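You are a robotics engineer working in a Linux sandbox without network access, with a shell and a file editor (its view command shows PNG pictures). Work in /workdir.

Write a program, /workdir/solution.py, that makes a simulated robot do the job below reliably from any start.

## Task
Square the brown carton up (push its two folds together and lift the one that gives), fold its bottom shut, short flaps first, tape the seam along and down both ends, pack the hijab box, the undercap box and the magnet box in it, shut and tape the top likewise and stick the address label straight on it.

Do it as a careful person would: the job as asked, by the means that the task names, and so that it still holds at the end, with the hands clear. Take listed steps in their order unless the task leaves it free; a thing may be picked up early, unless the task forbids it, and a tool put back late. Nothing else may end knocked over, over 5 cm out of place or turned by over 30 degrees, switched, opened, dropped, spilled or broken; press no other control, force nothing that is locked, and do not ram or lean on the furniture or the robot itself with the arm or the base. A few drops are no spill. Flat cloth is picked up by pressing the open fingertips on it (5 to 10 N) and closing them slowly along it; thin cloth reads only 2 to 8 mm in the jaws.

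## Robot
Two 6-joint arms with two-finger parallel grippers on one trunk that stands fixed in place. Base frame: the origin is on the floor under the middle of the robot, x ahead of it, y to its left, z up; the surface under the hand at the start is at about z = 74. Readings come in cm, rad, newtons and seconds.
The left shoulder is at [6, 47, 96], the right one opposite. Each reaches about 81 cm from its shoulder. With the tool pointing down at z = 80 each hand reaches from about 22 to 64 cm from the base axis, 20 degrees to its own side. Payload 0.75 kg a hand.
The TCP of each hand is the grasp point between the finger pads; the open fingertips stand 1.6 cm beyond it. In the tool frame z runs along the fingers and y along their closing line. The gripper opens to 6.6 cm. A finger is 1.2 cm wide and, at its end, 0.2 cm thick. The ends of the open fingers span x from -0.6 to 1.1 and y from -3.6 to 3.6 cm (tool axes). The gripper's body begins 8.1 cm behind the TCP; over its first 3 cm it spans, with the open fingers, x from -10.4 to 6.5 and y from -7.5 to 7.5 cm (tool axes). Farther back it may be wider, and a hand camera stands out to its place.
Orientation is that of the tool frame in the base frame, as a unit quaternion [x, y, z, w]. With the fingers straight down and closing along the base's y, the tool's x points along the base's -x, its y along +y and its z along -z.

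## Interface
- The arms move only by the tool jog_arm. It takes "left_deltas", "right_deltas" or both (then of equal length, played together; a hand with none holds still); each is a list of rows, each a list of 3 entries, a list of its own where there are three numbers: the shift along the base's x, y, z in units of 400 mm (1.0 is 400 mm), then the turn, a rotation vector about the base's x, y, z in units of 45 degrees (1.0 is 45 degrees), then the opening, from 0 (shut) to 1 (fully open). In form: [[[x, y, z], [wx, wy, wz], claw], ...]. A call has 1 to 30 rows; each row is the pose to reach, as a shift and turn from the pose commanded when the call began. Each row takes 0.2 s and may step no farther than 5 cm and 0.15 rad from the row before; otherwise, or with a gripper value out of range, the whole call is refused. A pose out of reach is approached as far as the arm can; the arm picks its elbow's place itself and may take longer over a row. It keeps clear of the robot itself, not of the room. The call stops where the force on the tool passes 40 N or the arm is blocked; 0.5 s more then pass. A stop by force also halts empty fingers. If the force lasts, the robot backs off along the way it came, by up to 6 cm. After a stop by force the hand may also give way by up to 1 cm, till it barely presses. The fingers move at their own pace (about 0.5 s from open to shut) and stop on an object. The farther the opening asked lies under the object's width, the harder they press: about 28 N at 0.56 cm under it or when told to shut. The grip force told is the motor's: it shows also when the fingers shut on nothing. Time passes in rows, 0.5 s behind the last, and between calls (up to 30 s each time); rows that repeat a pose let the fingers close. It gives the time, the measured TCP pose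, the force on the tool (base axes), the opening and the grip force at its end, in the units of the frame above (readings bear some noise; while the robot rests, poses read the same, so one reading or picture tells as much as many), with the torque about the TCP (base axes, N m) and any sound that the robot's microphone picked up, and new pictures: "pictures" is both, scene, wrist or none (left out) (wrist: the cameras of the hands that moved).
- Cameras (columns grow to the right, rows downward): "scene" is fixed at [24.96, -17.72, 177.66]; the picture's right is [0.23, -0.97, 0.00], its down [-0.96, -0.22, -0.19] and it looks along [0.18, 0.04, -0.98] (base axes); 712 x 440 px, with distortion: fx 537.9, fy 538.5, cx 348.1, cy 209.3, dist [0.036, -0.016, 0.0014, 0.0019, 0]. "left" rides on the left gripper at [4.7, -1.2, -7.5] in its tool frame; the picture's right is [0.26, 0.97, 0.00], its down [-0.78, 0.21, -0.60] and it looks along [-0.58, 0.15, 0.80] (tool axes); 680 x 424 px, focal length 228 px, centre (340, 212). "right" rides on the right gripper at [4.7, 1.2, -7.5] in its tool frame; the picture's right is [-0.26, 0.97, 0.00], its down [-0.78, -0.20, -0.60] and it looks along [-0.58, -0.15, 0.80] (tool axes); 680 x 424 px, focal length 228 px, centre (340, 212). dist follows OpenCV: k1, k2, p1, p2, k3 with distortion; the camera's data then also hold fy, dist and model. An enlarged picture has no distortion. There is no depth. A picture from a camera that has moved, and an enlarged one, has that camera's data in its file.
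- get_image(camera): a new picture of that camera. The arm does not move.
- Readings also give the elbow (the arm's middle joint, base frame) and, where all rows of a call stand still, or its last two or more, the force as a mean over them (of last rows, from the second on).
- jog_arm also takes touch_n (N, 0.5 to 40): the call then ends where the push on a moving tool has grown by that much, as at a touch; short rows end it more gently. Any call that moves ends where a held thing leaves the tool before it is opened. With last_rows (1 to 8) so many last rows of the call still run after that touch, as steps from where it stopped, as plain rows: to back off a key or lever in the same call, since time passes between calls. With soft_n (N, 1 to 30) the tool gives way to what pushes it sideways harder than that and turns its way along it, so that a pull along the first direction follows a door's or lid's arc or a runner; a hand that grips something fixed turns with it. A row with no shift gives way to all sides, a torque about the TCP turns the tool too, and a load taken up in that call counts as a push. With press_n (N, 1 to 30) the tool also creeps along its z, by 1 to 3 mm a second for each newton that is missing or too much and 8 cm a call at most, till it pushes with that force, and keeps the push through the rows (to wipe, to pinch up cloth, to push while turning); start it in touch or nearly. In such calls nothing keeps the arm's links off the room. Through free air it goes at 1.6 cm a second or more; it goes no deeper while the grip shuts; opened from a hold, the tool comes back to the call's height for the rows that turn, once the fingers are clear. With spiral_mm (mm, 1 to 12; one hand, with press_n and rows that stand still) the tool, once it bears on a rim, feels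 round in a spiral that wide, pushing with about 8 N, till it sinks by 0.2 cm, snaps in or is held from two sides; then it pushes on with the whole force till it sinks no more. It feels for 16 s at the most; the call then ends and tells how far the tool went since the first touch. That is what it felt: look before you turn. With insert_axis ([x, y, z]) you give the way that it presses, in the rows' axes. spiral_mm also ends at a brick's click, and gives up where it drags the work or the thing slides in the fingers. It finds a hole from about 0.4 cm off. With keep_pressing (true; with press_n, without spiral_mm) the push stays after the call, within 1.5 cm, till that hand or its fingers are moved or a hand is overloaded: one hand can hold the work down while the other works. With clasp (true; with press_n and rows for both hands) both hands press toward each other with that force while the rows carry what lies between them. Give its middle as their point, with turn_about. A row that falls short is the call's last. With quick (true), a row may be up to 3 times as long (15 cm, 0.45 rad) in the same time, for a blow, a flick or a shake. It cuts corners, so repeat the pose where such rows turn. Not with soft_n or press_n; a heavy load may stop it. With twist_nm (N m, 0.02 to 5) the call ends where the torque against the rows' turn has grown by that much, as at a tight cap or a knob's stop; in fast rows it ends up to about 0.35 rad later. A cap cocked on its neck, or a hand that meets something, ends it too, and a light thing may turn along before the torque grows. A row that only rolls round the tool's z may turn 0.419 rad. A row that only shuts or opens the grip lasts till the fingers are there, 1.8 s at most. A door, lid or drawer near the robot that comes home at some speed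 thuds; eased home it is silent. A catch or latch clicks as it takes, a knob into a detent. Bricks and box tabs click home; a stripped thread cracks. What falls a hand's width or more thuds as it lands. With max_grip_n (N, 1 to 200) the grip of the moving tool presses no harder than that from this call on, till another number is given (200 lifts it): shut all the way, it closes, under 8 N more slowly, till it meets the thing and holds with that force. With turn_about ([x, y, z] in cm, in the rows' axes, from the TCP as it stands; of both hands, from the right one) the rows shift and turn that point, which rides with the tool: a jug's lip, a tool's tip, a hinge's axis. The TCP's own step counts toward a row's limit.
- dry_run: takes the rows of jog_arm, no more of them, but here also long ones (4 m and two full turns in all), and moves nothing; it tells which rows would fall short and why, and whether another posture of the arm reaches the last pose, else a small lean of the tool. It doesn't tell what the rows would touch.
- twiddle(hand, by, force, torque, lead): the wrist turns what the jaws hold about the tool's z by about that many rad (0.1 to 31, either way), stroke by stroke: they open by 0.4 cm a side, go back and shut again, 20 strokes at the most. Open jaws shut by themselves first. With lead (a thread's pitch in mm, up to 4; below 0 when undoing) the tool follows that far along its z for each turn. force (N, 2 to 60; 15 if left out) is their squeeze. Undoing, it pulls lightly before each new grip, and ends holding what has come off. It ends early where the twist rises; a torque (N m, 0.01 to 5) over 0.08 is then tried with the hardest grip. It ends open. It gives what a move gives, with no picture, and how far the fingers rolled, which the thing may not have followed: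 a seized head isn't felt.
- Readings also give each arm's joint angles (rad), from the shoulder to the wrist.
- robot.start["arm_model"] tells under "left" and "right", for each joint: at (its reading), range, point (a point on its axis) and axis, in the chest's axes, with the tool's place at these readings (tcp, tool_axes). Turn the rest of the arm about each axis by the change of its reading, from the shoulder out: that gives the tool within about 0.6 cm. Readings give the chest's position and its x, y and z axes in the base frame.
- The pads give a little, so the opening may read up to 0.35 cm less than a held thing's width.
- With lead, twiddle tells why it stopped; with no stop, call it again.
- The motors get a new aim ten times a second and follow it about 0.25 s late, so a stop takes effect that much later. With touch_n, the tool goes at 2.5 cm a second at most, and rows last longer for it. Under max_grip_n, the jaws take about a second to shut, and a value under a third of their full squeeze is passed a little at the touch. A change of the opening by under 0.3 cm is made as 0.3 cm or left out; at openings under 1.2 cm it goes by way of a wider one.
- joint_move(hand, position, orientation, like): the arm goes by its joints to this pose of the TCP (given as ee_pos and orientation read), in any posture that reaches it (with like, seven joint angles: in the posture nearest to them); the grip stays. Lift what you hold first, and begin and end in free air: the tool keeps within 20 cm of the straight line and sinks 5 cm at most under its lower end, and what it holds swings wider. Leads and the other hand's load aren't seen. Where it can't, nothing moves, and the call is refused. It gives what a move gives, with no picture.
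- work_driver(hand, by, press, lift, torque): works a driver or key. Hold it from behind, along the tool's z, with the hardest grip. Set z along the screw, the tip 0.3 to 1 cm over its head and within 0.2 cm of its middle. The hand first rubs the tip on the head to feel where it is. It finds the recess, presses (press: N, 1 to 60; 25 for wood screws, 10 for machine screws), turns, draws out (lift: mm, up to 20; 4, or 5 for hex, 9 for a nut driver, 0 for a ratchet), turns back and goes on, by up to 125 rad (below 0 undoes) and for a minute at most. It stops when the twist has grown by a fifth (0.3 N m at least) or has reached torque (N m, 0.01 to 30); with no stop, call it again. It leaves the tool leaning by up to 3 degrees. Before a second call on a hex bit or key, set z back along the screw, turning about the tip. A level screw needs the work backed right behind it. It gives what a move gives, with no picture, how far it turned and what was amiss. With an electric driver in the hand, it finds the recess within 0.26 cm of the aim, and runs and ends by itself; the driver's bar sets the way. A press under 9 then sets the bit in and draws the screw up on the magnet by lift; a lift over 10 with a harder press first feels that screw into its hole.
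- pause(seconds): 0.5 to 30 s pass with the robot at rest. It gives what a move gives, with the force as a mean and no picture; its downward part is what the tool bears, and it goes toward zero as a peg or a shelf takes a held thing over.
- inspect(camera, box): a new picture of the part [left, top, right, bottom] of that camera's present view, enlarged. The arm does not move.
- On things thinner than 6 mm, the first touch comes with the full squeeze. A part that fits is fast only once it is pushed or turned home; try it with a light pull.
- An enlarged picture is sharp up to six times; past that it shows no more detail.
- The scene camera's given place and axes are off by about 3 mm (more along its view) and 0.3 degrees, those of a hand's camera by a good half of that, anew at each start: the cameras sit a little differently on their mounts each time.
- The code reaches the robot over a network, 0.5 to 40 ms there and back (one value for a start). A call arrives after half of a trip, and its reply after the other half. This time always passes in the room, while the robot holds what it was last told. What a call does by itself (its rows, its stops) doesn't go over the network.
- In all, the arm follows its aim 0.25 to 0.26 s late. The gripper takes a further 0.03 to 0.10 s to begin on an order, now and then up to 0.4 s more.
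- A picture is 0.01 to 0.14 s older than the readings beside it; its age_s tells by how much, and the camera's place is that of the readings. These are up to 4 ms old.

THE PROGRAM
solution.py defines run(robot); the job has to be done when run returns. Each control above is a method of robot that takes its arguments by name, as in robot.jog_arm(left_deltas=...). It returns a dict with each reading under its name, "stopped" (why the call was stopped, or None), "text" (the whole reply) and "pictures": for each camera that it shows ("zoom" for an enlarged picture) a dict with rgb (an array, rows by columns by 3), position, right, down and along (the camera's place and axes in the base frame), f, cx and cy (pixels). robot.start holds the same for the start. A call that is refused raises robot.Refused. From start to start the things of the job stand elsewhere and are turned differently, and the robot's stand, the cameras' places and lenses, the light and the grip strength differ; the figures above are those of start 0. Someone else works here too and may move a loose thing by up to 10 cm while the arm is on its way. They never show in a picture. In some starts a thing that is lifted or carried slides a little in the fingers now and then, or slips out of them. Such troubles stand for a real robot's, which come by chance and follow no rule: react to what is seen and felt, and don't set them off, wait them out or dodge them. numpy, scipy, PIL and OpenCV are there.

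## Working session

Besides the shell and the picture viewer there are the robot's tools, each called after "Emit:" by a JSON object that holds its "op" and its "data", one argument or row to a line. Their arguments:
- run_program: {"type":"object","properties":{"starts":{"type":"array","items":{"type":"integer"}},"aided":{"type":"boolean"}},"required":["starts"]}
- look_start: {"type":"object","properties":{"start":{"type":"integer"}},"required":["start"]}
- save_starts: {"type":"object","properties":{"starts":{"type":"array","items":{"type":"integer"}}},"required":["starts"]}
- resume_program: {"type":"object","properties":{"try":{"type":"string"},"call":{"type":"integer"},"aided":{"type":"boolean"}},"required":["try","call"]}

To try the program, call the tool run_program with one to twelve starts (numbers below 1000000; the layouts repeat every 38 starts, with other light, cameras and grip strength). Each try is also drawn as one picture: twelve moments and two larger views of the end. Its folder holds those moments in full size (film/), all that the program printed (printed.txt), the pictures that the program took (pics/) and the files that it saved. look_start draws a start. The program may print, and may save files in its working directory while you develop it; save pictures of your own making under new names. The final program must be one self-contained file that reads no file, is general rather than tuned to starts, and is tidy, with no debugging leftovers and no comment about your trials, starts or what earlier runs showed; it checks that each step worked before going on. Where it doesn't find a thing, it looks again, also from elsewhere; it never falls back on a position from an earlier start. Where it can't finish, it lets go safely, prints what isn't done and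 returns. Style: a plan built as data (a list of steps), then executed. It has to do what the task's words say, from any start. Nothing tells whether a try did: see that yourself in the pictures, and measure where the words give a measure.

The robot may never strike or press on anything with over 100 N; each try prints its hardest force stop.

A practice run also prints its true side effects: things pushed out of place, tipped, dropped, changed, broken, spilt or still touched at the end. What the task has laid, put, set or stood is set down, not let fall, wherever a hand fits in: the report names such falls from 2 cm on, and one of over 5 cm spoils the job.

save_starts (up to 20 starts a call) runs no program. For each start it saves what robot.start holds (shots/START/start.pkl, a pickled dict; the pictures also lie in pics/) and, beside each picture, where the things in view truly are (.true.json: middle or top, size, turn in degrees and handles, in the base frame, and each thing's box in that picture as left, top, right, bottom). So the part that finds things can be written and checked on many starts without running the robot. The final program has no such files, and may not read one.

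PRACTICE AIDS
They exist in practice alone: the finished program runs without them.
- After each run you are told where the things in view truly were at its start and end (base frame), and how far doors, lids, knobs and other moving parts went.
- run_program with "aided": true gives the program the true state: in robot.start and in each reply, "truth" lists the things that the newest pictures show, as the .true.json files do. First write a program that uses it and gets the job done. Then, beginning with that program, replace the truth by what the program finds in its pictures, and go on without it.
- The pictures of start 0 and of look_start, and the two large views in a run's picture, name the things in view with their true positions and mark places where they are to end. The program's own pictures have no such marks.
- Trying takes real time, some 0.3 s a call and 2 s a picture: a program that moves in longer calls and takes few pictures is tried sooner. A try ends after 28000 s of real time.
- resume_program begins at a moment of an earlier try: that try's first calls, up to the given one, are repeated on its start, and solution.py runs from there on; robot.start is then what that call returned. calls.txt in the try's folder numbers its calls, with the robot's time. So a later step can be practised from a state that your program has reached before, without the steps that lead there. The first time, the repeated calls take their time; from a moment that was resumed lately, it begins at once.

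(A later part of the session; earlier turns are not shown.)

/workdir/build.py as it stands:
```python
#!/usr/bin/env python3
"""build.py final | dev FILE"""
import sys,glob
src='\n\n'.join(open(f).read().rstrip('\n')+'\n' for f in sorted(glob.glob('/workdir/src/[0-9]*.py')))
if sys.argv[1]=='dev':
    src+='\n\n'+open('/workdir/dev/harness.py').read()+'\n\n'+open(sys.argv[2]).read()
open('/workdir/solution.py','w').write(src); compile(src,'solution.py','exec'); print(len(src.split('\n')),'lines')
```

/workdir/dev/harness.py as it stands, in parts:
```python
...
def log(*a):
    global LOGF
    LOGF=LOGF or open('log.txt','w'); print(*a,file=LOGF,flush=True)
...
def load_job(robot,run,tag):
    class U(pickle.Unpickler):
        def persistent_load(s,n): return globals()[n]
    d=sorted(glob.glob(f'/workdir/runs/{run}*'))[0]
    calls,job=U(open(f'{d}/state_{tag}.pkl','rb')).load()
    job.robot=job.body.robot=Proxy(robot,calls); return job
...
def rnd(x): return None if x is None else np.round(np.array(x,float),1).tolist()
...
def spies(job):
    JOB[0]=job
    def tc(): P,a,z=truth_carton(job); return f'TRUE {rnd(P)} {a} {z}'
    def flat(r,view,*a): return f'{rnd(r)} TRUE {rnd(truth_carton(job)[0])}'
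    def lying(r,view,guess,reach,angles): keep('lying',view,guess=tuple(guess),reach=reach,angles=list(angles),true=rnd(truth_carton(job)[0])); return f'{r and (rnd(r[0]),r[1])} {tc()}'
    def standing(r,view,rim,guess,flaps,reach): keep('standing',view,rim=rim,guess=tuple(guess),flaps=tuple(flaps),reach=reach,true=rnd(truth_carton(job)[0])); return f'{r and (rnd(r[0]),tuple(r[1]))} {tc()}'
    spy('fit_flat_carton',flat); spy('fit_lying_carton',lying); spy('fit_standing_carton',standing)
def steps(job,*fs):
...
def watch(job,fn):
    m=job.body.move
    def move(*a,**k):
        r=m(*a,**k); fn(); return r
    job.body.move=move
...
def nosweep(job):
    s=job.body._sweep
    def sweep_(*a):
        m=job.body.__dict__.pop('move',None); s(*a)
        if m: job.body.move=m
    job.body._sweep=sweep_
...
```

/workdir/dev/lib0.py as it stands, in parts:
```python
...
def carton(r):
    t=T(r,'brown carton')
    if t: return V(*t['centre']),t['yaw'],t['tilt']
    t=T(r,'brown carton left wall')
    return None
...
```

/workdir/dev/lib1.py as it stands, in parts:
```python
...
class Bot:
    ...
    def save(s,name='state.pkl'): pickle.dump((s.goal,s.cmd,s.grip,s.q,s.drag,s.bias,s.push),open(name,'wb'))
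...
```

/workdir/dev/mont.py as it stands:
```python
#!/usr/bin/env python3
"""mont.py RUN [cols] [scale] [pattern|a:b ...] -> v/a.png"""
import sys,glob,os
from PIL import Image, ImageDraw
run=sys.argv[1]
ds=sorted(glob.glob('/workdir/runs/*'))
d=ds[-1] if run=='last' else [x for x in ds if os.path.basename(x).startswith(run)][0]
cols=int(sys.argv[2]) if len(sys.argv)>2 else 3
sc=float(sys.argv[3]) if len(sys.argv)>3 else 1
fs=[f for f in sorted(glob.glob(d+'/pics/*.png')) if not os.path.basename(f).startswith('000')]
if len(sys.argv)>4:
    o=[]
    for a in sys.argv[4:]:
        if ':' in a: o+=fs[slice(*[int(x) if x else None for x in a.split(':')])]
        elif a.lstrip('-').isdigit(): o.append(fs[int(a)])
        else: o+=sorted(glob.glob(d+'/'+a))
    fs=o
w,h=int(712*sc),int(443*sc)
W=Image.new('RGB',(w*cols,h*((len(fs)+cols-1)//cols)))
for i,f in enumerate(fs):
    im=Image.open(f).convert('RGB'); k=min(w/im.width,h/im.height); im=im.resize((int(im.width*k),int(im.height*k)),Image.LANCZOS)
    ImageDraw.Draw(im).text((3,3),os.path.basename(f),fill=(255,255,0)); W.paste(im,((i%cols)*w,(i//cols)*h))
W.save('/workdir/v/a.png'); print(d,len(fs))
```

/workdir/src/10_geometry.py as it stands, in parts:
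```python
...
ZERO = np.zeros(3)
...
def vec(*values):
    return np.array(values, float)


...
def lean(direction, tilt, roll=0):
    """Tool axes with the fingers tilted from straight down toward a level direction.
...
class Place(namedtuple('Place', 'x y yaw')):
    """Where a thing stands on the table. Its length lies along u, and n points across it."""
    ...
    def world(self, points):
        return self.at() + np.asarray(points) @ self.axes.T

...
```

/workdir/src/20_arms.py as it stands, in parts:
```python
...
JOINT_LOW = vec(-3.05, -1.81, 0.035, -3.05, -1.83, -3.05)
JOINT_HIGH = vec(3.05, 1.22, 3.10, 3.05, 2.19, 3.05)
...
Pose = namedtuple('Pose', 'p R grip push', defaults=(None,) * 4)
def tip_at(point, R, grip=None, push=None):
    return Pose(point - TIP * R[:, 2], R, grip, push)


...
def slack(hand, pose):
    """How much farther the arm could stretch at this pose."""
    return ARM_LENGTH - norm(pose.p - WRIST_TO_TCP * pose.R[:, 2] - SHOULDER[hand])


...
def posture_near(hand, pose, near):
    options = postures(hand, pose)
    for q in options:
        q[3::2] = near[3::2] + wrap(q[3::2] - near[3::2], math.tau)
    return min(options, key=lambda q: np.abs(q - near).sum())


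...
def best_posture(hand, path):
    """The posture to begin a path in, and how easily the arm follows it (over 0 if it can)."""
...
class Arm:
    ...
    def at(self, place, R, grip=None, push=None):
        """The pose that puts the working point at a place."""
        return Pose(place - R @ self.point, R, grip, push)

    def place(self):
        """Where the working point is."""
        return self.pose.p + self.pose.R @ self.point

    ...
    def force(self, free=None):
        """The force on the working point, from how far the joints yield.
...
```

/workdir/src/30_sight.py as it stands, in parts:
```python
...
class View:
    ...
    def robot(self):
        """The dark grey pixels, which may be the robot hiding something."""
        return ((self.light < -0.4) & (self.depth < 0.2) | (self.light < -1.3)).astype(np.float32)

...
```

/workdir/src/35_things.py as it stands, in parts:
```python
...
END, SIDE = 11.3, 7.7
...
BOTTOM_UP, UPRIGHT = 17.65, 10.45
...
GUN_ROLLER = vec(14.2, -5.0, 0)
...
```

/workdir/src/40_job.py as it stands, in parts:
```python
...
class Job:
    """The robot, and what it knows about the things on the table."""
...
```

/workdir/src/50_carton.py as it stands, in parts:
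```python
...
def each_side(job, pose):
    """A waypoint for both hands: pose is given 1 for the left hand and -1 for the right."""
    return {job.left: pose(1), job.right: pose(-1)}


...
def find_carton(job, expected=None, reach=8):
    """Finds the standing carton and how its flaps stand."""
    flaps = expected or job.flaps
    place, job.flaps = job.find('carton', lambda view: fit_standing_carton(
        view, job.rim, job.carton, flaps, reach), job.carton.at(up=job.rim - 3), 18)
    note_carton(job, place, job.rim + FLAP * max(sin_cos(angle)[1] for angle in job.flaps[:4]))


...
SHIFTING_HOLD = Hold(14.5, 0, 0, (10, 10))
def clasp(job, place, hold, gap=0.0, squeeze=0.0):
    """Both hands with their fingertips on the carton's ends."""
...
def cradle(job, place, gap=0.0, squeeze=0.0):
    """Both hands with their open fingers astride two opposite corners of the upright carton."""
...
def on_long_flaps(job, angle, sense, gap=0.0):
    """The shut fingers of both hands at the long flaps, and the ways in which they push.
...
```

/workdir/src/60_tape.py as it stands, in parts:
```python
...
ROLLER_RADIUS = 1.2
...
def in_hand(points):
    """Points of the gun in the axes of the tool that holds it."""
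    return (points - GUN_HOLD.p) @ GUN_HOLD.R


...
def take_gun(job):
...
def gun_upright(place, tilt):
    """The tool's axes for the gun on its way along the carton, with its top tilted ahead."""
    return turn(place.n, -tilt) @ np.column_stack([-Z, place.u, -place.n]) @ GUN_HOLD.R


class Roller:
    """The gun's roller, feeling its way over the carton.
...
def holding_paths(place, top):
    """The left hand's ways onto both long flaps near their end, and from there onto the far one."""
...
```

View /workdir/runs/103_start4/film.png

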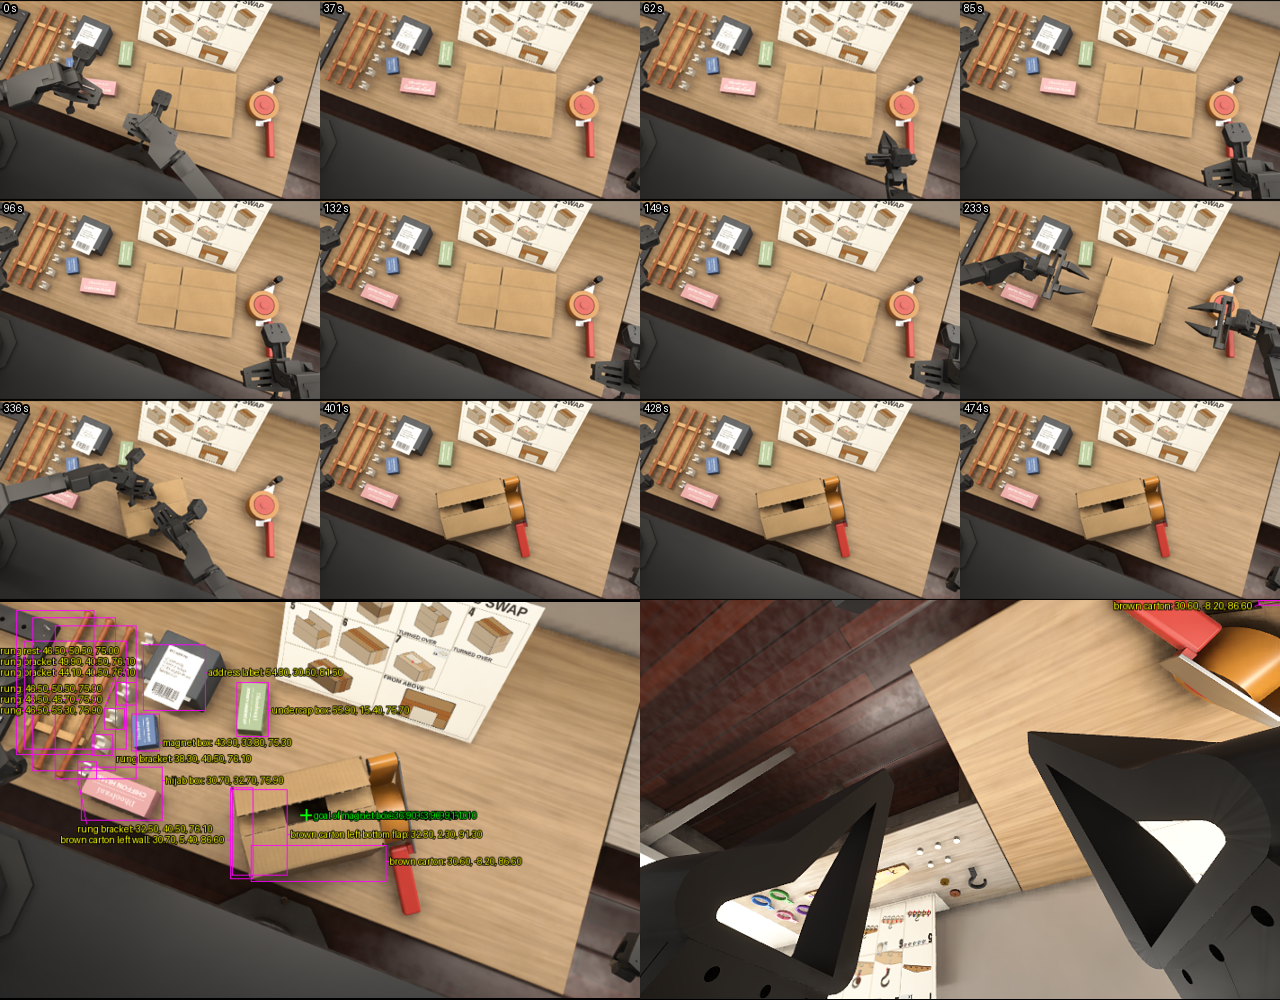

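```bash
cd /workdir; python - <<'E'
from PIL import Image
import glob
fs=['runs/103_start4/pics/196_right.png','runs/103_start4/pics/204_scene.png','runs/103_start4/pics/213_zoom.png']+sorted(glob.glob('runs/103_start2/pics/2[4-7]*.png'))[:3]
print(fs)
W=Image.new('RGB',(1700,700))
for i,f in enumerate(fs): W.paste(Image.open(f).resize((566,350)),((i%3)*566,(i//3)*350))
W.save('v/a.png')
E
sed -n 213,234p runs/103_start2/calls.txt | tr '\n' ';'
```

```text
['runs/103_start4/pics/196_right.png', 'runs/103_start4/pics/204_scene.png', 'runs/103_start4/pics/213_zoom.png', 'runs/103_start2/pics/243_zoom.png', 'runs/103_start2/pics/244_zoom.png', 'runs/103_start2/pics/246_scene.png']
213 418.9 s inspect;214 421.0 s inspect;215 426.2 s jog_arm;216 426.2 s get_image;217 428.9 s jog_arm;218 429.6 s jog_arm;219 430.7 s jog_arm;220 431.6 s jog_arm;221 432.4 s jog_arm;222 433.1 s jog_arm;223 433.8 s jog_arm;224 434.5 s jog_arm;225 435.2 s jog_arm;226 435.9 s jog_arm;227 436.7 s jog_arm;228 447.2 s pause;229 450.3 s jog_arm;230 452.9 s jog_arm;231 452.9 s inspect;232 456.9 s jog_arm;233 457.6 s jog_arm;234 457.6 s get_image;
```

View /workdir/v/a.png

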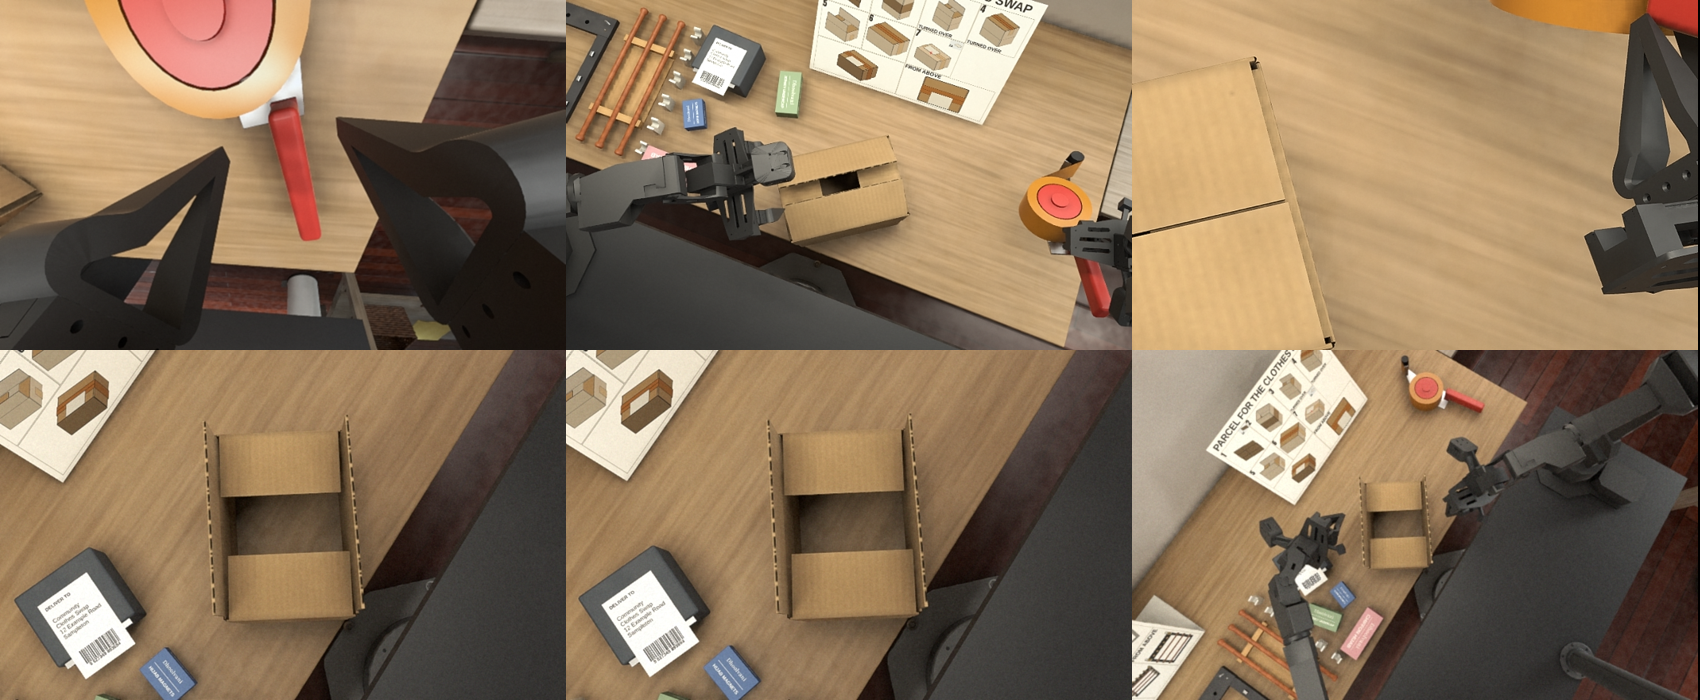

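```bash
cd /workdir; cat > dev/t50.py <<'E'
from load import *
class A:
    def __init__(s,h): s.hand=h
def mk(place,rim):
    j=Job.__new__(Job); j.left,j.right=A('left'),A('right'); j.carton=place; j.rim=rim; return j
def gunpath(place,rim):
    out=END+ROLLER_RADIUS; top=rim+.2; pt=in_hand(GUN_ROLLER)
    def pose(t,a,u): R=gun_upright(place,t); return Pose(place.world(vec(a,0,u+top))-R@pt,R,0)
    return [pose(*k) for k in((-25,out+3,1),(-25,out,-5),(-25,out,2.4),(5,END-1.5,2.4),(8,3,1.2),(36,-3,1.2),(52,-10,1.2),(52,-out-.8,1.6),(56,-out-.6,-2),(39,-out,-4.8),(28,-out,-6))]
def ev(hand,path):
    q,e=best_posture(hand,path); s=min(slack(hand,p) for p in path)
    Q=np.array(list(itertools.accumulate(path,lambda q,p:posture_near(hand,p,q),initial=q))); m=min((Q-JOINT_LOW).min(),(JOINT_HIGH-Q).min(),(Q[:,4]*np.sign(q[4])).min()-.1)
    return f'{s:4.1f}/{m:5.2f}'
def both(ws,j): return ' '.join(ev(a.hand,[w[a] for w in ws]) for a in(j.left,j.right))
def short(j,inward,up):
    def pose(side):
        way=side*j.carton.u; return tip_at(j.carton.at(0,3,j.rim-.35+up)+(inward-END+.2)*way,lean(j.carton.n,20),1)
    return each_side(j,pose)
if __name__=='__main__':
  for rim in(BOTTOM_UP,UPRIGHT):
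    print('rim',rim,' tape | hold | short L R | long L R | shift L R')
    for P in [Place(x,y,w) for x,y in((38,-4),(38,-7),(38,-10),(40,-7),(40,-10),(42,-10)) for w in(-48,-54,-60,-66)]:
        j=mk(P,rim)
        print(tuple(P),ev('right',gunpath(P,rim)),'|',ev('left',holding_paths(P,rim+.2)),'|',both([short(j,-7,10),short(j,1.4,-2.8)],j),'|',both([on_long_flaps(j,a,1,g) for a,g in((0 if rim>12 else -43,3.5),(45,0),(90,0))],j),'|',both([clasp(j,P,SHIFTING_HOLD,g) if rim>12 else cradle(j,P,g) for g in(0,4)],j))
E
cd dev; python t50.py
```

```text
rim 17.65  tape | hold | short L R | long L R | shift L R
(38, -4, -48)  9.0/ 0.18 | 11.9/-1.15 |  7.3/ 0.56  5.5/ 0.70 | 11.7/ 0.44 18.8/ 0.42 | 31.7/ 0.62  1.8/ 0.03
(38, -4, -54)  5.7/ 0.22 |  7.5/ 0.54 |  7.9/ 0.60  7.2/ 0.74 |  9.6/ 0.54 19.0/ 0.38 | 32.6/ 0.58  5.3/ 0.20
(38, -4, -60)  2.5/ 0.27 |  5.6/ 0.52 |  8.5/ 0.62  8.9/ 0.74 |  7.1/ 0.59 19.1/ 0.37 | 32.7/ 0.57  8.9/ 0.32
(38, -4, -66) -0.6/-0.03 |  5.0/ 0.17 |  8.9/ 0.64 10.5/ 0.74 |  4.6/ 0.48 18.9/ 0.38 | 32.1/ 0.60 12.6/ 0.42
(38, -7, -48) 11.9/ 0.20 | 10.1/-1.13 |  4.6/ 0.47  6.9/ 0.73 |  9.6/ 0.46 20.9/ 0.41 | 28.9/ 0.72  2.5/ 0.07
(38, -7, -54)  8.7/ 0.20 |  7.9/ 0.17 |  5.3/ 0.50  8.6/ 0.71 |  7.9/ 0.56 21.2/ 0.36 | 29.9/ 0.68  5.9/ 0.22
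(38, -7, -60)  5.5/ 0.29 |  5.6/ 0.15 |  5.9/ 0.52 10.3/ 0.70 |  5.5/ 0.52 21.3/ 0.34 | 30.2/ 0.66  9.5/ 0.33
(38, -7, -66)  2.4/ 0.26 |  3.2/ 0.19 |  6.3/ 0.54 11.9/ 0.69 |  3.0/ 0.40 21.1/ 0.34 | 29.8/ 0.68 13.1/ 0.43
(38, -10, -48) 14.8/ 0.23 |  8.1/-1.10 |  2.0/ 0.32  8.2/ 0.69 |  7.4/ 0.49 22.9/ 0.41 | 26.1/ 0.69  3.1/ 0.10
(38, -10, -54) 11.6/ 0.19 |  6.0/ 0.23 |  2.7/ 0.36  9.9/ 0.67 |  6.1/ 0.51 23.3/ 0.35 | 27.2/ 0.71  6.4/ 0.24
(38, -10, -60)  8.4/ 0.24 |  3.7/ 0.19 |  3.2/ 0.40 11.5/ 0.66 |  3.7/ 0.44 23.4/ 0.32 | 27.6/ 0.71  9.9/ 0.34
(38, -10, -66)  5.3/ 0.36 |  1.3/ 0.21 |  3.7/ 0.42 13.1/ 0.65 |  1.2/ 0.28 23.3/ 0.31 | 27.4/ 0.71 13.4/ 0.44
(40, -7, -48) 11.9/ 0.20 |  8.6/-1.16 |  3.8/ 0.43  5.4/ 0.72 |  8.3/ 0.50 19.6/ 0.44 | 28.2/ 0.72  0.6/-0.08
(40, -7, -54)  8.6/ 0.19 |  6.3/ 0.18 |  4.5/ 0.46  7.1/ 0.74 |  6.4/ 0.55 19.9/ 0.39 | 29.0/ 0.71  4.0/ 0.14
(40, -7, -60)  5.4/ 0.26 |  4.0/ 0.17 |  5.0/ 0.48  8.8/ 0.72 |  3.9/ 0.45 20.1/ 0.36 | 29.1/ 0.70  7.5/ 0.27
(40, -7, -66)  2.2/ 0.25 |  1.6/ 0.22 |  5.4/ 0.50 10.4/ 0.72 |  1.4/ 0.29 20.1/ 0.35 | 28.5/ 0.73 11.1/ 0.38
(40, -10, -48) 14.8/ 0.23 |  6.7/ 0.30 |  1.2/ 0.26  6.6/ 0.72 |  6.1/ 0.50 21.5/ 0.44 | 25.4/ 0.68  1.2/-0.02
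(40, -10, -54) 11.5/ 0.19 |  4.5/ 0.23 |  1.8/ 0.31  8.3/ 0.70 |  4.6/ 0.46 21.9/ 0.38 | 26.4/ 0.69  4.5/ 0.16
(40, -10, -60)  8.3/ 0.22 |  2.2/ 0.21 |  2.4/ 0.35 10.0/ 0.68 |  2.2/ 0.35 22.2/ 0.34 | 26.6/ 0.70  7.9/ 0.29
(40, -10, -66)  5.1/ 0.33 | -0.2/ 0.01 |  2.8/ 0.37 11.6/ 0.68 | -0.3/ 0.07 22.2/ 0.32 | 26.2/ 0.69 11.4/ 0.39
(42, -10, -48) 14.7/ 0.22 |  5.2/ 0.30 |  0.3/ 0.16  5.0/ 0.72 |  4.8/ 0.45 20.1/ 0.47 | 24.7/ 0.67 -0.8/-0.21
(42, -10, -54) 11.4/ 0.19 |  2.9/ 0.24 |  1.0/ 0.24  6.7/ 0.73 |  3.1/ 0.40 20.5/ 0.41 | 25.5/ 0.68  2.5/ 0.07
(42, -10, -60)  8.1/ 0.21 |  0.6/ 0.15 |  1.5/ 0.29  8.4/ 0.71 |  0.6/ 0.22 20.8/ 0.36 | 25.5/ 0.68  5.9/ 0.22
(42, -10, -66)  4.9/ 0.30 | -1.7/ 0.00 |  1.9/ 0.32 10.1/ 0.70 | -1.9/ 0.07 20.9/ 0.34 | 24.9/ 0.67  9.4/ 0.33
rim 10.45  tape | hold | short L R | long L R | shift L R
(38, -4, -48)  9.9/ 0.42 | 10.7/ 0.37 |  8.5/ 0.49  8.5/ 0.59 | 13.1/ 0.33 20.5/ 0.10 | 22.1/ 0.60 24.3/ 0.66
(38, -4, -54)  6.5/ 0.32 |  8.8/ 0.34 |  9.2/ 0.51 10.3/ 0.57 | 10.5/ 0.43 20.8/ 0.03 | 19.7/ 0.64 27.0/ 0.58
(38, -4, -60)  3.2/ 0.18 |  6.9/ 0.34 |  9.8/ 0.53 12.0/ 0.56 |  7.7/ 0.39 20.8/ 0.07 | 17.1/ 0.58 29.4/ 0.51
(38, -4, -66) -0.0/-0.15 |  5.0/ 0.36 | 10.2/ 0.54 13.7/ 0.55 |  4.8/ 0.28 20.6/ 0.17 | 14.3/ 0.51 31.5/ 0.46
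(38, -7, -48) 12.9/ 0.44 |  8.6/ 0.43 |  5.8/ 0.39 10.0/ 0.54 | 10.8/ 0.34 22.7/ 0.12 | 20.3/ 0.56 25.5/ 0.63
(38, -7, -54)  9.5/ 0.42 |  6.8/ 0.40 |  6.5/ 0.41 11.8/ 0.52 |  8.8/ 0.43 23.0/ 0.02 | 18.0/ 0.60 28.2/ 0.62
(38, -7, -60)  6.2/ 0.31 |  5.0/ 0.36 |  7.1/ 0.44 13.5/ 0.50 |  6.0/ 0.33 23.2/ 0.03 | 15.4/ 0.54 30.8/ 0.56
(38, -7, -66)  3.0/ 0.17 |  4.0/ 0.04 |  7.6/ 0.45 15.2/ 0.50 |  3.2/ 0.21 23.1/ 0.12 | 12.7/ 0.47 33.1/ 0.51
(38, -10, -48) 15.9/ 0.47 |  6.5/ 0.43 |  3.1/ 0.26 11.3/ 0.50 |  8.5/ 0.36 24.8/ 0.16 | 18.3/ 0.53 26.3/ 0.60
(38, -10, -54) 12.5/ 0.46 |  4.8/ 0.36 |  3.8/ 0.30 13.1/ 0.47 |  7.1/ 0.37 25.2/ 0.04 | 16.1/ 0.56 29.2/ 0.53
(38, -10, -60)  9.2/ 0.41 |  2.9/ 0.27 |  4.4/ 0.33 14.9/ 0.46 |  4.3/ 0.26 25.4/-0.00 | 13.6/ 0.50 31.9/ 0.60
(38, -10, -66)  6.0/ 0.30 |  2.1/ 0.05 |  4.9/ 0.35 16.6/ 0.45 |  1.5/ 0.10 25.4/ 0.08 | 10.9/ 0.43 34.3/ 0.56
(40, -7, -48) 12.9/ 0.43 |  7.2/ 0.45 |  5.0/ 0.35  8.3/ 0.58 |  9.5/ 0.38 21.3/ 0.16 | 18.7/ 0.59 23.6/ 0.69
(40, -7, -54)  9.5/ 0.42 |  5.4/ 0.38 |  5.7/ 0.38 10.1/ 0.55 |  7.2/ 0.37 21.7/ 0.05 | 16.3/ 0.56 26.3/ 0.61
(40, -7, -60)  6.1/ 0.30 |  3.5/ 0.30 |  6.2/ 0.40 11.9/ 0.54 |  4.4/ 0.26 21.9/ 0.02 | 13.7/ 0.50 28.9/ 0.56
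(40, -7, -66)  2.8/ 0.16 |  2.4/ 0.08 |  6.6/ 0.42 13.6/ 0.53 |  1.5/ 0.11 21.8/ 0.10 | 11.0/ 0.43 31.3/ 0.50
(40, -10, -48) 15.9/ 0.47 |  5.1/ 0.37 |  2.3/ 0.22  9.6/ 0.53 |  7.2/ 0.40 23.4/ 0.20 | 16.8/ 0.56 24.4/ 0.65
(40, -10, -54) 12.5/ 0.45 |  3.4/ 0.29 |  3.0/ 0.26 11.4/ 0.51 |  5.5/ 0.31 23.8/ 0.08 | 14.5/ 0.52 27.3/ 0.58
(40, -10, -60)  9.1/ 0.41 |  2.9/ 0.03 |  3.6/ 0.29 13.2/ 0.49 |  2.7/ 0.18 24.1/ 0.00 | 12.0/ 0.46 30.0/ 0.61
(40, -10, -66)  5.8/ 0.29 |  0.5/ 0.02 |  4.0/ 0.31 15.0/ 0.48 | -0.1/-0.12 24.1/ 0.06 |  9.3/ 0.38 32.5/ 0.55
(42, -10, -48) 15.8/ 0.46 |  3.7/ 0.31 |  1.4/ 0.16  7.9/ 0.58 |  6.0/ 0.35 21.9/ 0.23 | 15.3/ 0.54 22.5/ 0.70
(42, -10, -54) 12.3/ 0.44 |  3.7/-1.22 |  2.1/ 0.20  9.7/ 0.55 |  3.9/ 0.24 22.4/ 0.11 | 13.0/ 0.48 25.3/ 0.64
(42, -10, -60)  8.9/ 0.40 |  1.4/ 0.06 |  2.6/ 0.24 11.5/ 0.52 |  1.1/ 0.07 22.7/ 0.02 | 10.4/ 0.41 28.1/ 0.61
(42, -10, -66)  5.6/ 0.29 | -1.0/-0.11 |  3.1/ 0.26 13.3/ 0.51 | -1.8/-0.12 22.8/ 0.04 |  7.7/ 0.33 30.6/ 0.55
```

```bash
cd /workdir; cat >> dev/harness.py <<'E'
def gun_in_hand(job,pic=False):
    job.robot.get_image(camera='scene'); t=next((t for t in job.robot.newest if t['name']=='red tape gun'),None)
    if pic or not t: job.robot.get_image(camera='right'); t=t or next((t for t in job.robot.newest if t['name']=='red tape gun'),None)
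    p=job.right.pose
    if not t or not t.get('handles'): log('   gun not seen',job.right.opening); return
    c=(vec(*t['centre'])-p.p)@p.R; h=(vec(*t['handles'][0])-p.p)@p.R; d=c-h
    log('   gun',job.robot.calls,'centre',rnd(c),'handle',rnd(h),'droop',round(math.degrees(math.atan2(d[2],abs(d[0])))),'open',job.right.opening,'tilt',t['tilt'])
E
cat > dev/r5.py <<'E'
def run(robot):
    job=load_job(robot,'103_start4','s6'); spies(job)
    log(rnd(in_hand(ZERO)),rnd(in_hand(vec(-9.5,-1.8,0))))
    watch(job,lambda: gun_in_hand(job,True) if len(job.right.extent) else None)
    def stop(s): raise Done
    Roller.sight=stop
    steps(job,tape_seam)
E
python build.py dev dev/r5.py
```

```text
2654 lines
```

Emit:
{"op": "resume_program", "data": {
  "try": "103_start4",
  "call": 163,
  "aided": true
}}

```text
start 4: the program ran to its end; ended at 383 s after 42 calls; force stops 0; side effects: swap carton back bottom is still touched; swap carton front bottom is still touched; swap gun is still touched; picture: runs/104_start4/film.png
truly, at the start (base frame, cm): brown carton middle [46.0, -6.6, 74.2], turned -78.0 degrees; hijab box middle [39.3, 20.2, 75.9], turned -77.0 degrees; brown carton inside top [41.6, -7.6, 81.8], turned -78.0 degrees; undercap box middle [55.9, 15.4, 75.7], turned -165.0 degrees; magnet box middle [43.9, 33.8, 75.3], turned 28.0 degrees; address label middle [54.8, 30.6, 81.5], turned -94.0 degrees; brown carton left bottom flap middle [36.9, -5.0, 74.8], turned to 0.0 degrees (shut 90.0, open 0.0); brown carton front bottom flap middle [37.3, -8.5, 74.2], turned to 0.0 degrees (shut 90.0, open 0.0); brown carton left wall middle [45.2, -3.2, 74.8], turned to 2.0 degrees (shut 90.0, open 0.0); brown carton back bottom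 flap middle [40.4, -23.2, 75.1], turned to 0.0 degrees (shut 90.0, open 0.0); brown carton back wall middle [49.1, -21.3, 75.1], turned to 178.0 degrees (shut 90.0, open 0.0); brown carton left top flap middle [53.5, -1.4, 74.8], turned to 0.0 degrees (shut 90.0, open 0.0); brown carton front top flap middle [54.7, -4.8, 74.2], turned to 0.0 degrees (shut 90.0, open 0.0); rung bracket middle [32.5, 40.5, 76.1], turned -94.0 degrees; rung bracket middle [38.3, 40.5, 76.1], turned -90.0 degrees; brown carton back top flap middle [57.8, -19.4, 75.1], turned to 0.0 degrees (shut 90.0, open 0.0)
truly, at the end (base frame, cm): brown carton middle [30.9, -8.7, 86.6], turned -56.0 degrees; hijab box middle [30.7, 32.7, 75.9], turned 89.0 degrees; brown carton inside top [37.3, -4.5, 91.1], turned -56.0 degrees; undercap box middle [55.9, 15.4, 75.7], turned -165.0 degrees; magnet box middle [43.9, 33.8, 75.3], turned 28.0 degrees; address label middle [54.8, 30.6, 81.5], turned -94.0 degrees; brown carton left bottom flap middle [33.2, 1.7, 91.3], turned to 90.1 degrees (shut 90.0, open 0.0); red tape gun middle [55.5, -24.5, 104.1], turned 81.0 degrees; brown carton left wall middle [31.1, 4.9, 86.6], turned to 90.3 degrees (shut 90.0, open 0.0); brown carton back bottom flap middle [40.4, -2.2, 91.7], turned to 90.2 degrees (shut 90.0, open 0.0); brown carton front bottom flap middle [34.1, -6.6, 91.7], turned to 90.3 degrees (shut 90.0, open 0.0); brown carton back wall middle [43.6, -0.1, 86.6], turned to 89.7 degrees (shut 90.0, open 0.0); brown carton right bottom flap middle [41.3, -10.6, 91.3], turned to 90.1 degrees (shut 90.0, open 0.0); brown carton left top flap middle [31.1, 4.9, 78.1], turned to -0.0 degrees (shut 90.0, open 0.0); brown carton front top flap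 middle [30.9, -8.7, 77.8], turned to 0.5 degrees (shut 90.0, open 0.0); brown carton right wall middle [43.5, -13.7, 86.6], turned to 90.3 degrees (shut 90.0, open 0.0)
truly, parts that move: brown carton left bottom flap turns from 90 (shut) to 0 (open) degrees: 0 at the start, 0 to 149 on the way, 90.1 at the end; brown carton front bottom flap turns from 90 (shut) to 0 (open) degrees: 0 at the start, -1.5 to 90.3 on the way, 90.3 at the end; brown carton left wall turns from 90 (shut) to 0 (open) degrees: 2 at the start, 2 to 135 on the way, 90.3 at the end; brown carton back bottom flap turns from 90 (shut) to 0 (open) degrees: 0 at the start, -0.5 to 90.3 on the way, 90.2 at the end; brown carton back wall turns from 90 (shut) to 0 (open) degrees: 178 at the start, 45 to 178 on the way, 89.7 at the end; brown carton left top flap turns from 90 (shut) to 0 (open) degrees: 0 at the start, 0 to 0 on the way, -0 at the end; brown carton front top flap turns from 90 (shut) to 0 (open) degrees: 0 at the start, -1.3 to 0.9 on the way, 0.5 at the end; brown carton back top flap turns from 90 (shut) to 0 (open) degrees: 0 at the start, -0.4 to 2.7 on the way, 2.1 at the end
FAILED tape_seam Done()
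```

```bash
cd /workdir; ./lg 104 | head -16; python dev/mont.py last 4 0.58 'pics/*right.png'
```

```text
/workdir/runs/104_start4
[3.4 -1.8 0.1] [-6 -0 -1]
>> tape_seam call 163 t=342
   stand ([37.3 -4.3 -57] (54 85 50 85 0)) TRUE [37.3 -4.4 -56] {fbf: 53 rbf: 88 rw: 90 lw: 90 lbf: 90} (86.6 90)
   gun 176 centre [2.7 -1.8 3.5] handle [-6.4 0.1 1.9] droop 10 open 2.16 tilt 2
   gun 179 centre [1.3 -1.6 4.5] handle [-5.7 0.2 -1.7] droop 42 open 2.16 tilt 34
   gun 182 centre [1.3 -1.6 4.4] handle [-5.6 0.3 -1.8] droop 42 open 2.16 tilt 34
   confirm [-0.1 -0 0] 0 0.63 0.63
   gun 186 centre [1.3 -1.6 4.5] handle [-5.7 0.3 -1.7] droop 42 open 2.16 tilt 34
   gun 189 centre [1.3 -1.6 4.5] handle [-5.7 0.3 -1.8] droop 42 open 2.16 tilt 34
   gun 192 centre [1.3 -1.6 4.5] handle [-5.7 0.3 -1.8] droop 42 open 2.16 tilt 34
   gun 195 centre [1.3 -1.6 4.5] handle [-5.7 0.3 -1.8] droop 42 open 2.16 tilt 34
   gun 198 centre [1.2 -2 4.9] handle [-6 -0.2 -1] droop 39 open 2.18 tilt 115
   gun 202 centre [1.8 -2.3 4.4] handle [-6.5 -0.4 0.1] droop 27 open 2.16 tilt 108
   gun 205 centre [2.1 -2.2 4.4] handle [-6.2 -0.4 0.2] droop 27 open 2.16 tilt 108
Traceback (most recent call last):
/workdir/runs/104_start4 11
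```

View /workdir/v/a.png

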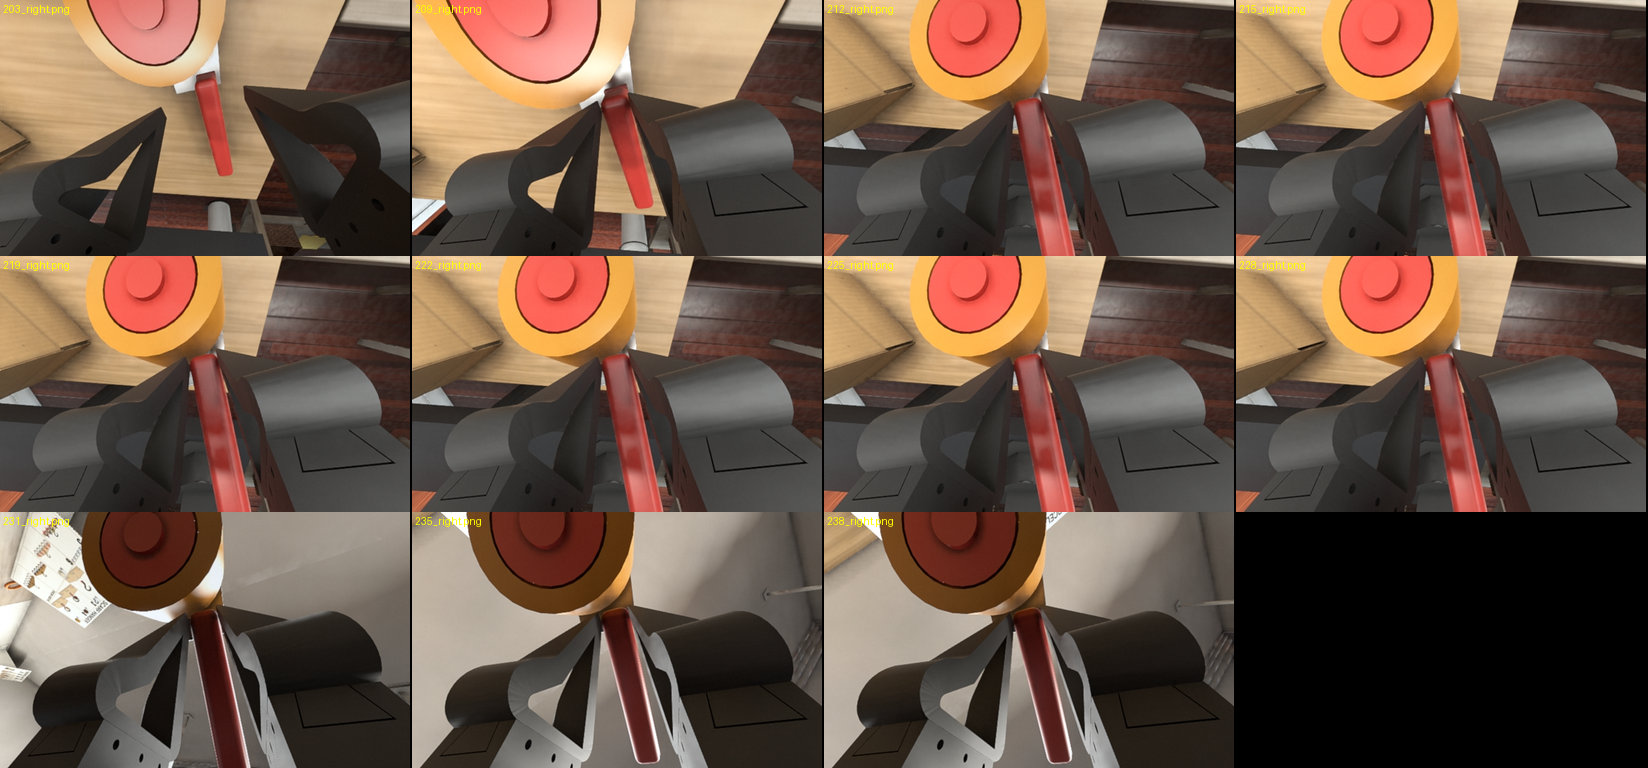

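```bash
cd /workdir; cat > dev/r5.py <<'E'
def run(robot):
    job=load_job(robot,'103_start4','s6'); spies(job)
    def f(): log(rnd(job.right.goal.p),rnd(job.right.pose.p),rnd(job.right.reported.p)); gun_in_hand(job,True)
    watch(job,f); nosweep(job)
    steps(job,take_gun); log(np.degrees(job.right.offsets),np.degrees(job.left.offsets),job.camera_error)
E
python build.py dev dev/r5.py
```

```text
2652 lines
```

Emit:
{"op": "resume_program", "data": {
  "try": "103_start4",
  "call": 163,
  "aided": true
}}

```text
start 4: the program crashed; ended at 362 s after 25 calls; force stops 0; side effects: swap gun is still touched; picture: runs/105_start4/film.png
truly, at the start (base frame, cm): brown carton middle [46.0, -6.6, 74.2], turned -78.0 degrees; hijab box middle [39.3, 20.2, 75.9], turned -77.0 degrees; brown carton inside top [41.6, -7.6, 81.8], turned -78.0 degrees; undercap box middle [55.9, 15.4, 75.7], turned -165.0 degrees; magnet box middle [43.9, 33.8, 75.3], turned 28.0 degrees; address label middle [54.8, 30.6, 81.5], turned -94.0 degrees; brown carton left bottom flap middle [36.9, -5.0, 74.8], turned to 0.0 degrees (shut 90.0, open 0.0); brown carton front bottom flap middle [37.3, -8.5, 74.2], turned to 0.0 degrees (shut 90.0, open 0.0); brown carton left wall middle [45.2, -3.2, 74.8], turned to 2.0 degrees (shut 90.0, open 0.0); brown carton back bottom flap middle [40.4, -23.2, 75.1], turned to 0.0 degrees (shut 90.0, open 0.0); brown carton back wall middle [49.1, -21.3, 75.1], turned to 178.0 degrees (shut 90.0, open 0.0); brown carton left top flap middle [53.5, -1.4, 74.8], turned to 0.0 degrees (shut 90.0, open 0.0); brown carton front top flap middle [54.7, -4.8, 74.2], turned to 0.0 degrees (shut 90.0, open 0.0); rung bracket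 middle [32.5, 40.5, 76.1], turned -94.0 degrees; rung bracket middle [38.3, 40.5, 76.1], turned -90.0 degrees; brown carton back top flap middle [57.8, -19.4, 75.1], turned to 0.0 degrees (shut 90.0, open 0.0)
truly, at the end (base frame, cm): brown carton middle [31.0, -8.6, 86.6], turned -56.0 degrees; hijab box middle [30.7, 32.7, 75.9], turned 89.0 degrees; brown carton inside top [37.4, -4.4, 91.1], turned -56.0 degrees; undercap box middle [55.9, 15.4, 75.7], turned -165.0 degrees; magnet box middle [43.9, 33.8, 75.3], turned 28.0 degrees; address label middle [54.8, 30.6, 81.5], turned -94.0 degrees; red tape gun middle [45.5, -42.8, 99.1], turned 19.0 degrees; rung bracket middle [32.5, 40.5, 76.1], turned -94.0 degrees; rung bracket middle [38.3, 40.5, 76.1], turned -90.0 degrees; brown carton right wall middle [43.6, -13.6, 86.6], turned to 90.3 degrees (shut 90.0, open 0.0); rung bracket middle [44.1, 40.5, 76.1], turned -86.0 degrees; brown carton right bottom flap middle [41.4, -10.5, 91.4], turned to 88.5 degrees (shut 90.0, open 0.0); rung middle [46.5, 45.7, 75.9], turned 0.0 degrees; brown carton left wall middle [31.2, 5.0, 86.6], turned to 90.3 degrees (shut 90.0, open 0.0); rung bracket middle [49.9, 40.5, 76.1], turned -94.0 degrees; ring cap middle [63.5, -67.5, 74.7], turned 90.0 degrees
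truly, parts that move: brown carton left bottom flap turns from 90 (shut) to 0 (open) degrees: 0 at the start, 0 to 90.1 on the way, 90.1 at the end; brown carton front bottom flap turns from 90 (shut) to 0 (open) degrees: 0 at the start, 0 to 53 on the way, 53 at the end; brown carton left wall turns from 90 (shut) to 0 (open) degrees: 2 at the start, 2 to 90.3 on the way, 90.3 at the end; brown carton back bottom flap turns from 90 (shut) to 0 (open) degrees: 0 at the start, 0 to 0 on the way, 0 at the end; brown carton back wall turns from 90 (shut) to 0 (open) degrees: 178 at the start, 178 to 178 on the way, 178 at the end; brown carton left top flap turns from 90 (shut) to 0 (open) degrees: 0 at the start, 0 to 0 on the way, 0 at the end; brown carton front top flap turns from 90 (shut) to 0 (open) degrees: 0 at the start, 0 to 0 on the way, 0 at the end; brown carton back top flap turns from 90 (shut) to 0 (open) degrees: 0 at the start, 0 to 0 on the way, 0 at the end
Traceback (most recent call last):
  File "solution.py", line 2651, in run
    steps(job,take_gun); log(np.degrees(job.right.offsets),np.degrees(job.left.offsets),job.camera_error)
    ~~~~~^^^^^^^^^^^^^^
  File "solution.py", line 2554, in steps
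    save_job(job,f'{job.robot.calls}')
    ~~~~~~~~^^^^^^^^^^^^^^^^^^^^^^^^^^
  File "solution.py", line 2507, in save_job
    with open(f'state_{tag}.pkl','wb') as f: P(f).dump((r.calls,job))
                                             ~~~~~~~~~^^^^^^^^^^^^^^^
AttributeError: Can't get local object 'nosweep.<locals>.sweep_'
```

```bash
cd /workdir; ./lg 105 | head -24; python dev/mont.py last 4 0.58 'pics/*right.png'
```

```text
/workdir/runs/105_start4
>> take_gun call 163 t=342
[48.1 -45.8 83.6] [48.1 -45.6 83.8] [48.3 -45.4 83.8]
   gun 169 centre [2.8 -1.4 7.3] handle [-6.6 0.2 6.2] droop 7 open 5.94 tilt 0
[48.1 -45.8 83.6] [48 -45.8 83.5] [48.1 -45.6 83.5]
   gun 172 centre [3 -1.5 7] handle [-6.4 0.1 5.9] droop 7 open 5.94 tilt 0
[48.1 -45.8 76.6] [48 -45.9 76.7] [48.2 -45.5 76.7]
   gun 176 centre [3.8 -1.6 0.3] handle [-5.6 0.1 -0.9] droop 7 open 5.94 tilt 0
[48.1 -45.8 76.6] [47.9 -45.8 76.5] [48.1 -45.5 76.4]
   gun 179 centre [3.8 -1.6 0] handle [-5.5 0.1 -1.1] droop 7 open 5.94 tilt 0
[48.1 -45.8 76.6] [47.9 -45.9 76.5] [48.1 -45.6 76.4]
   gun 182 centre [3.8 -1.7 0] handle [-5.5 -0.1 -1.1] droop 7 open 2.18 tilt 0
[48.1 -45.8 80.6] [48.3 -45.6 80.5] [48.5 -45.3 80.5]
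   gun 185 centre [3.8 -1.8 0.2] handle [-5.3 0.1 -1.4] droop 10 open 2.18 tilt 3
[42.1 -45.8 98.6] [42.4 -45.5 98.8] [42.6 -45.6 98.9]
   gun 188 centre [3.7 -1.6 0.2] handle [-5.4 0.2 -1.5] droop 10 open 2.18 tilt 2
/workdir/runs/105_start4 8
```

View /workdir/v/a.png

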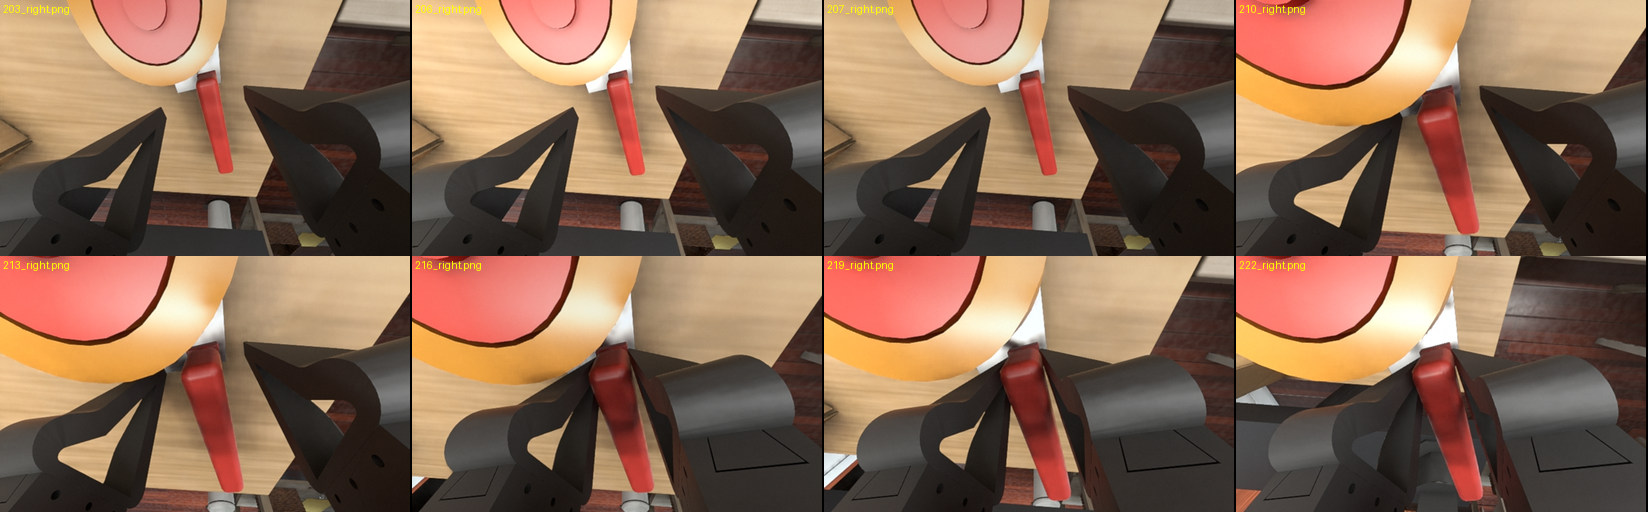

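```bash
cd /workdir; cat > dev/r5.py <<'E'
def run(robot):
    job=load_job(robot,'103_start4','s6'); spies(job)
    def f(): log(job.robot.calls,rnd(job.right.goal.p),rnd(job.right.pose.p),job.right.opening,rnd(job.right.force()))
    watch(job,f); find_carton(job); take_gun(job); log(job.gun); gun_in_hand(job,True)
E
python build.py dev dev/r5.py
```

```text
2651 lines
```

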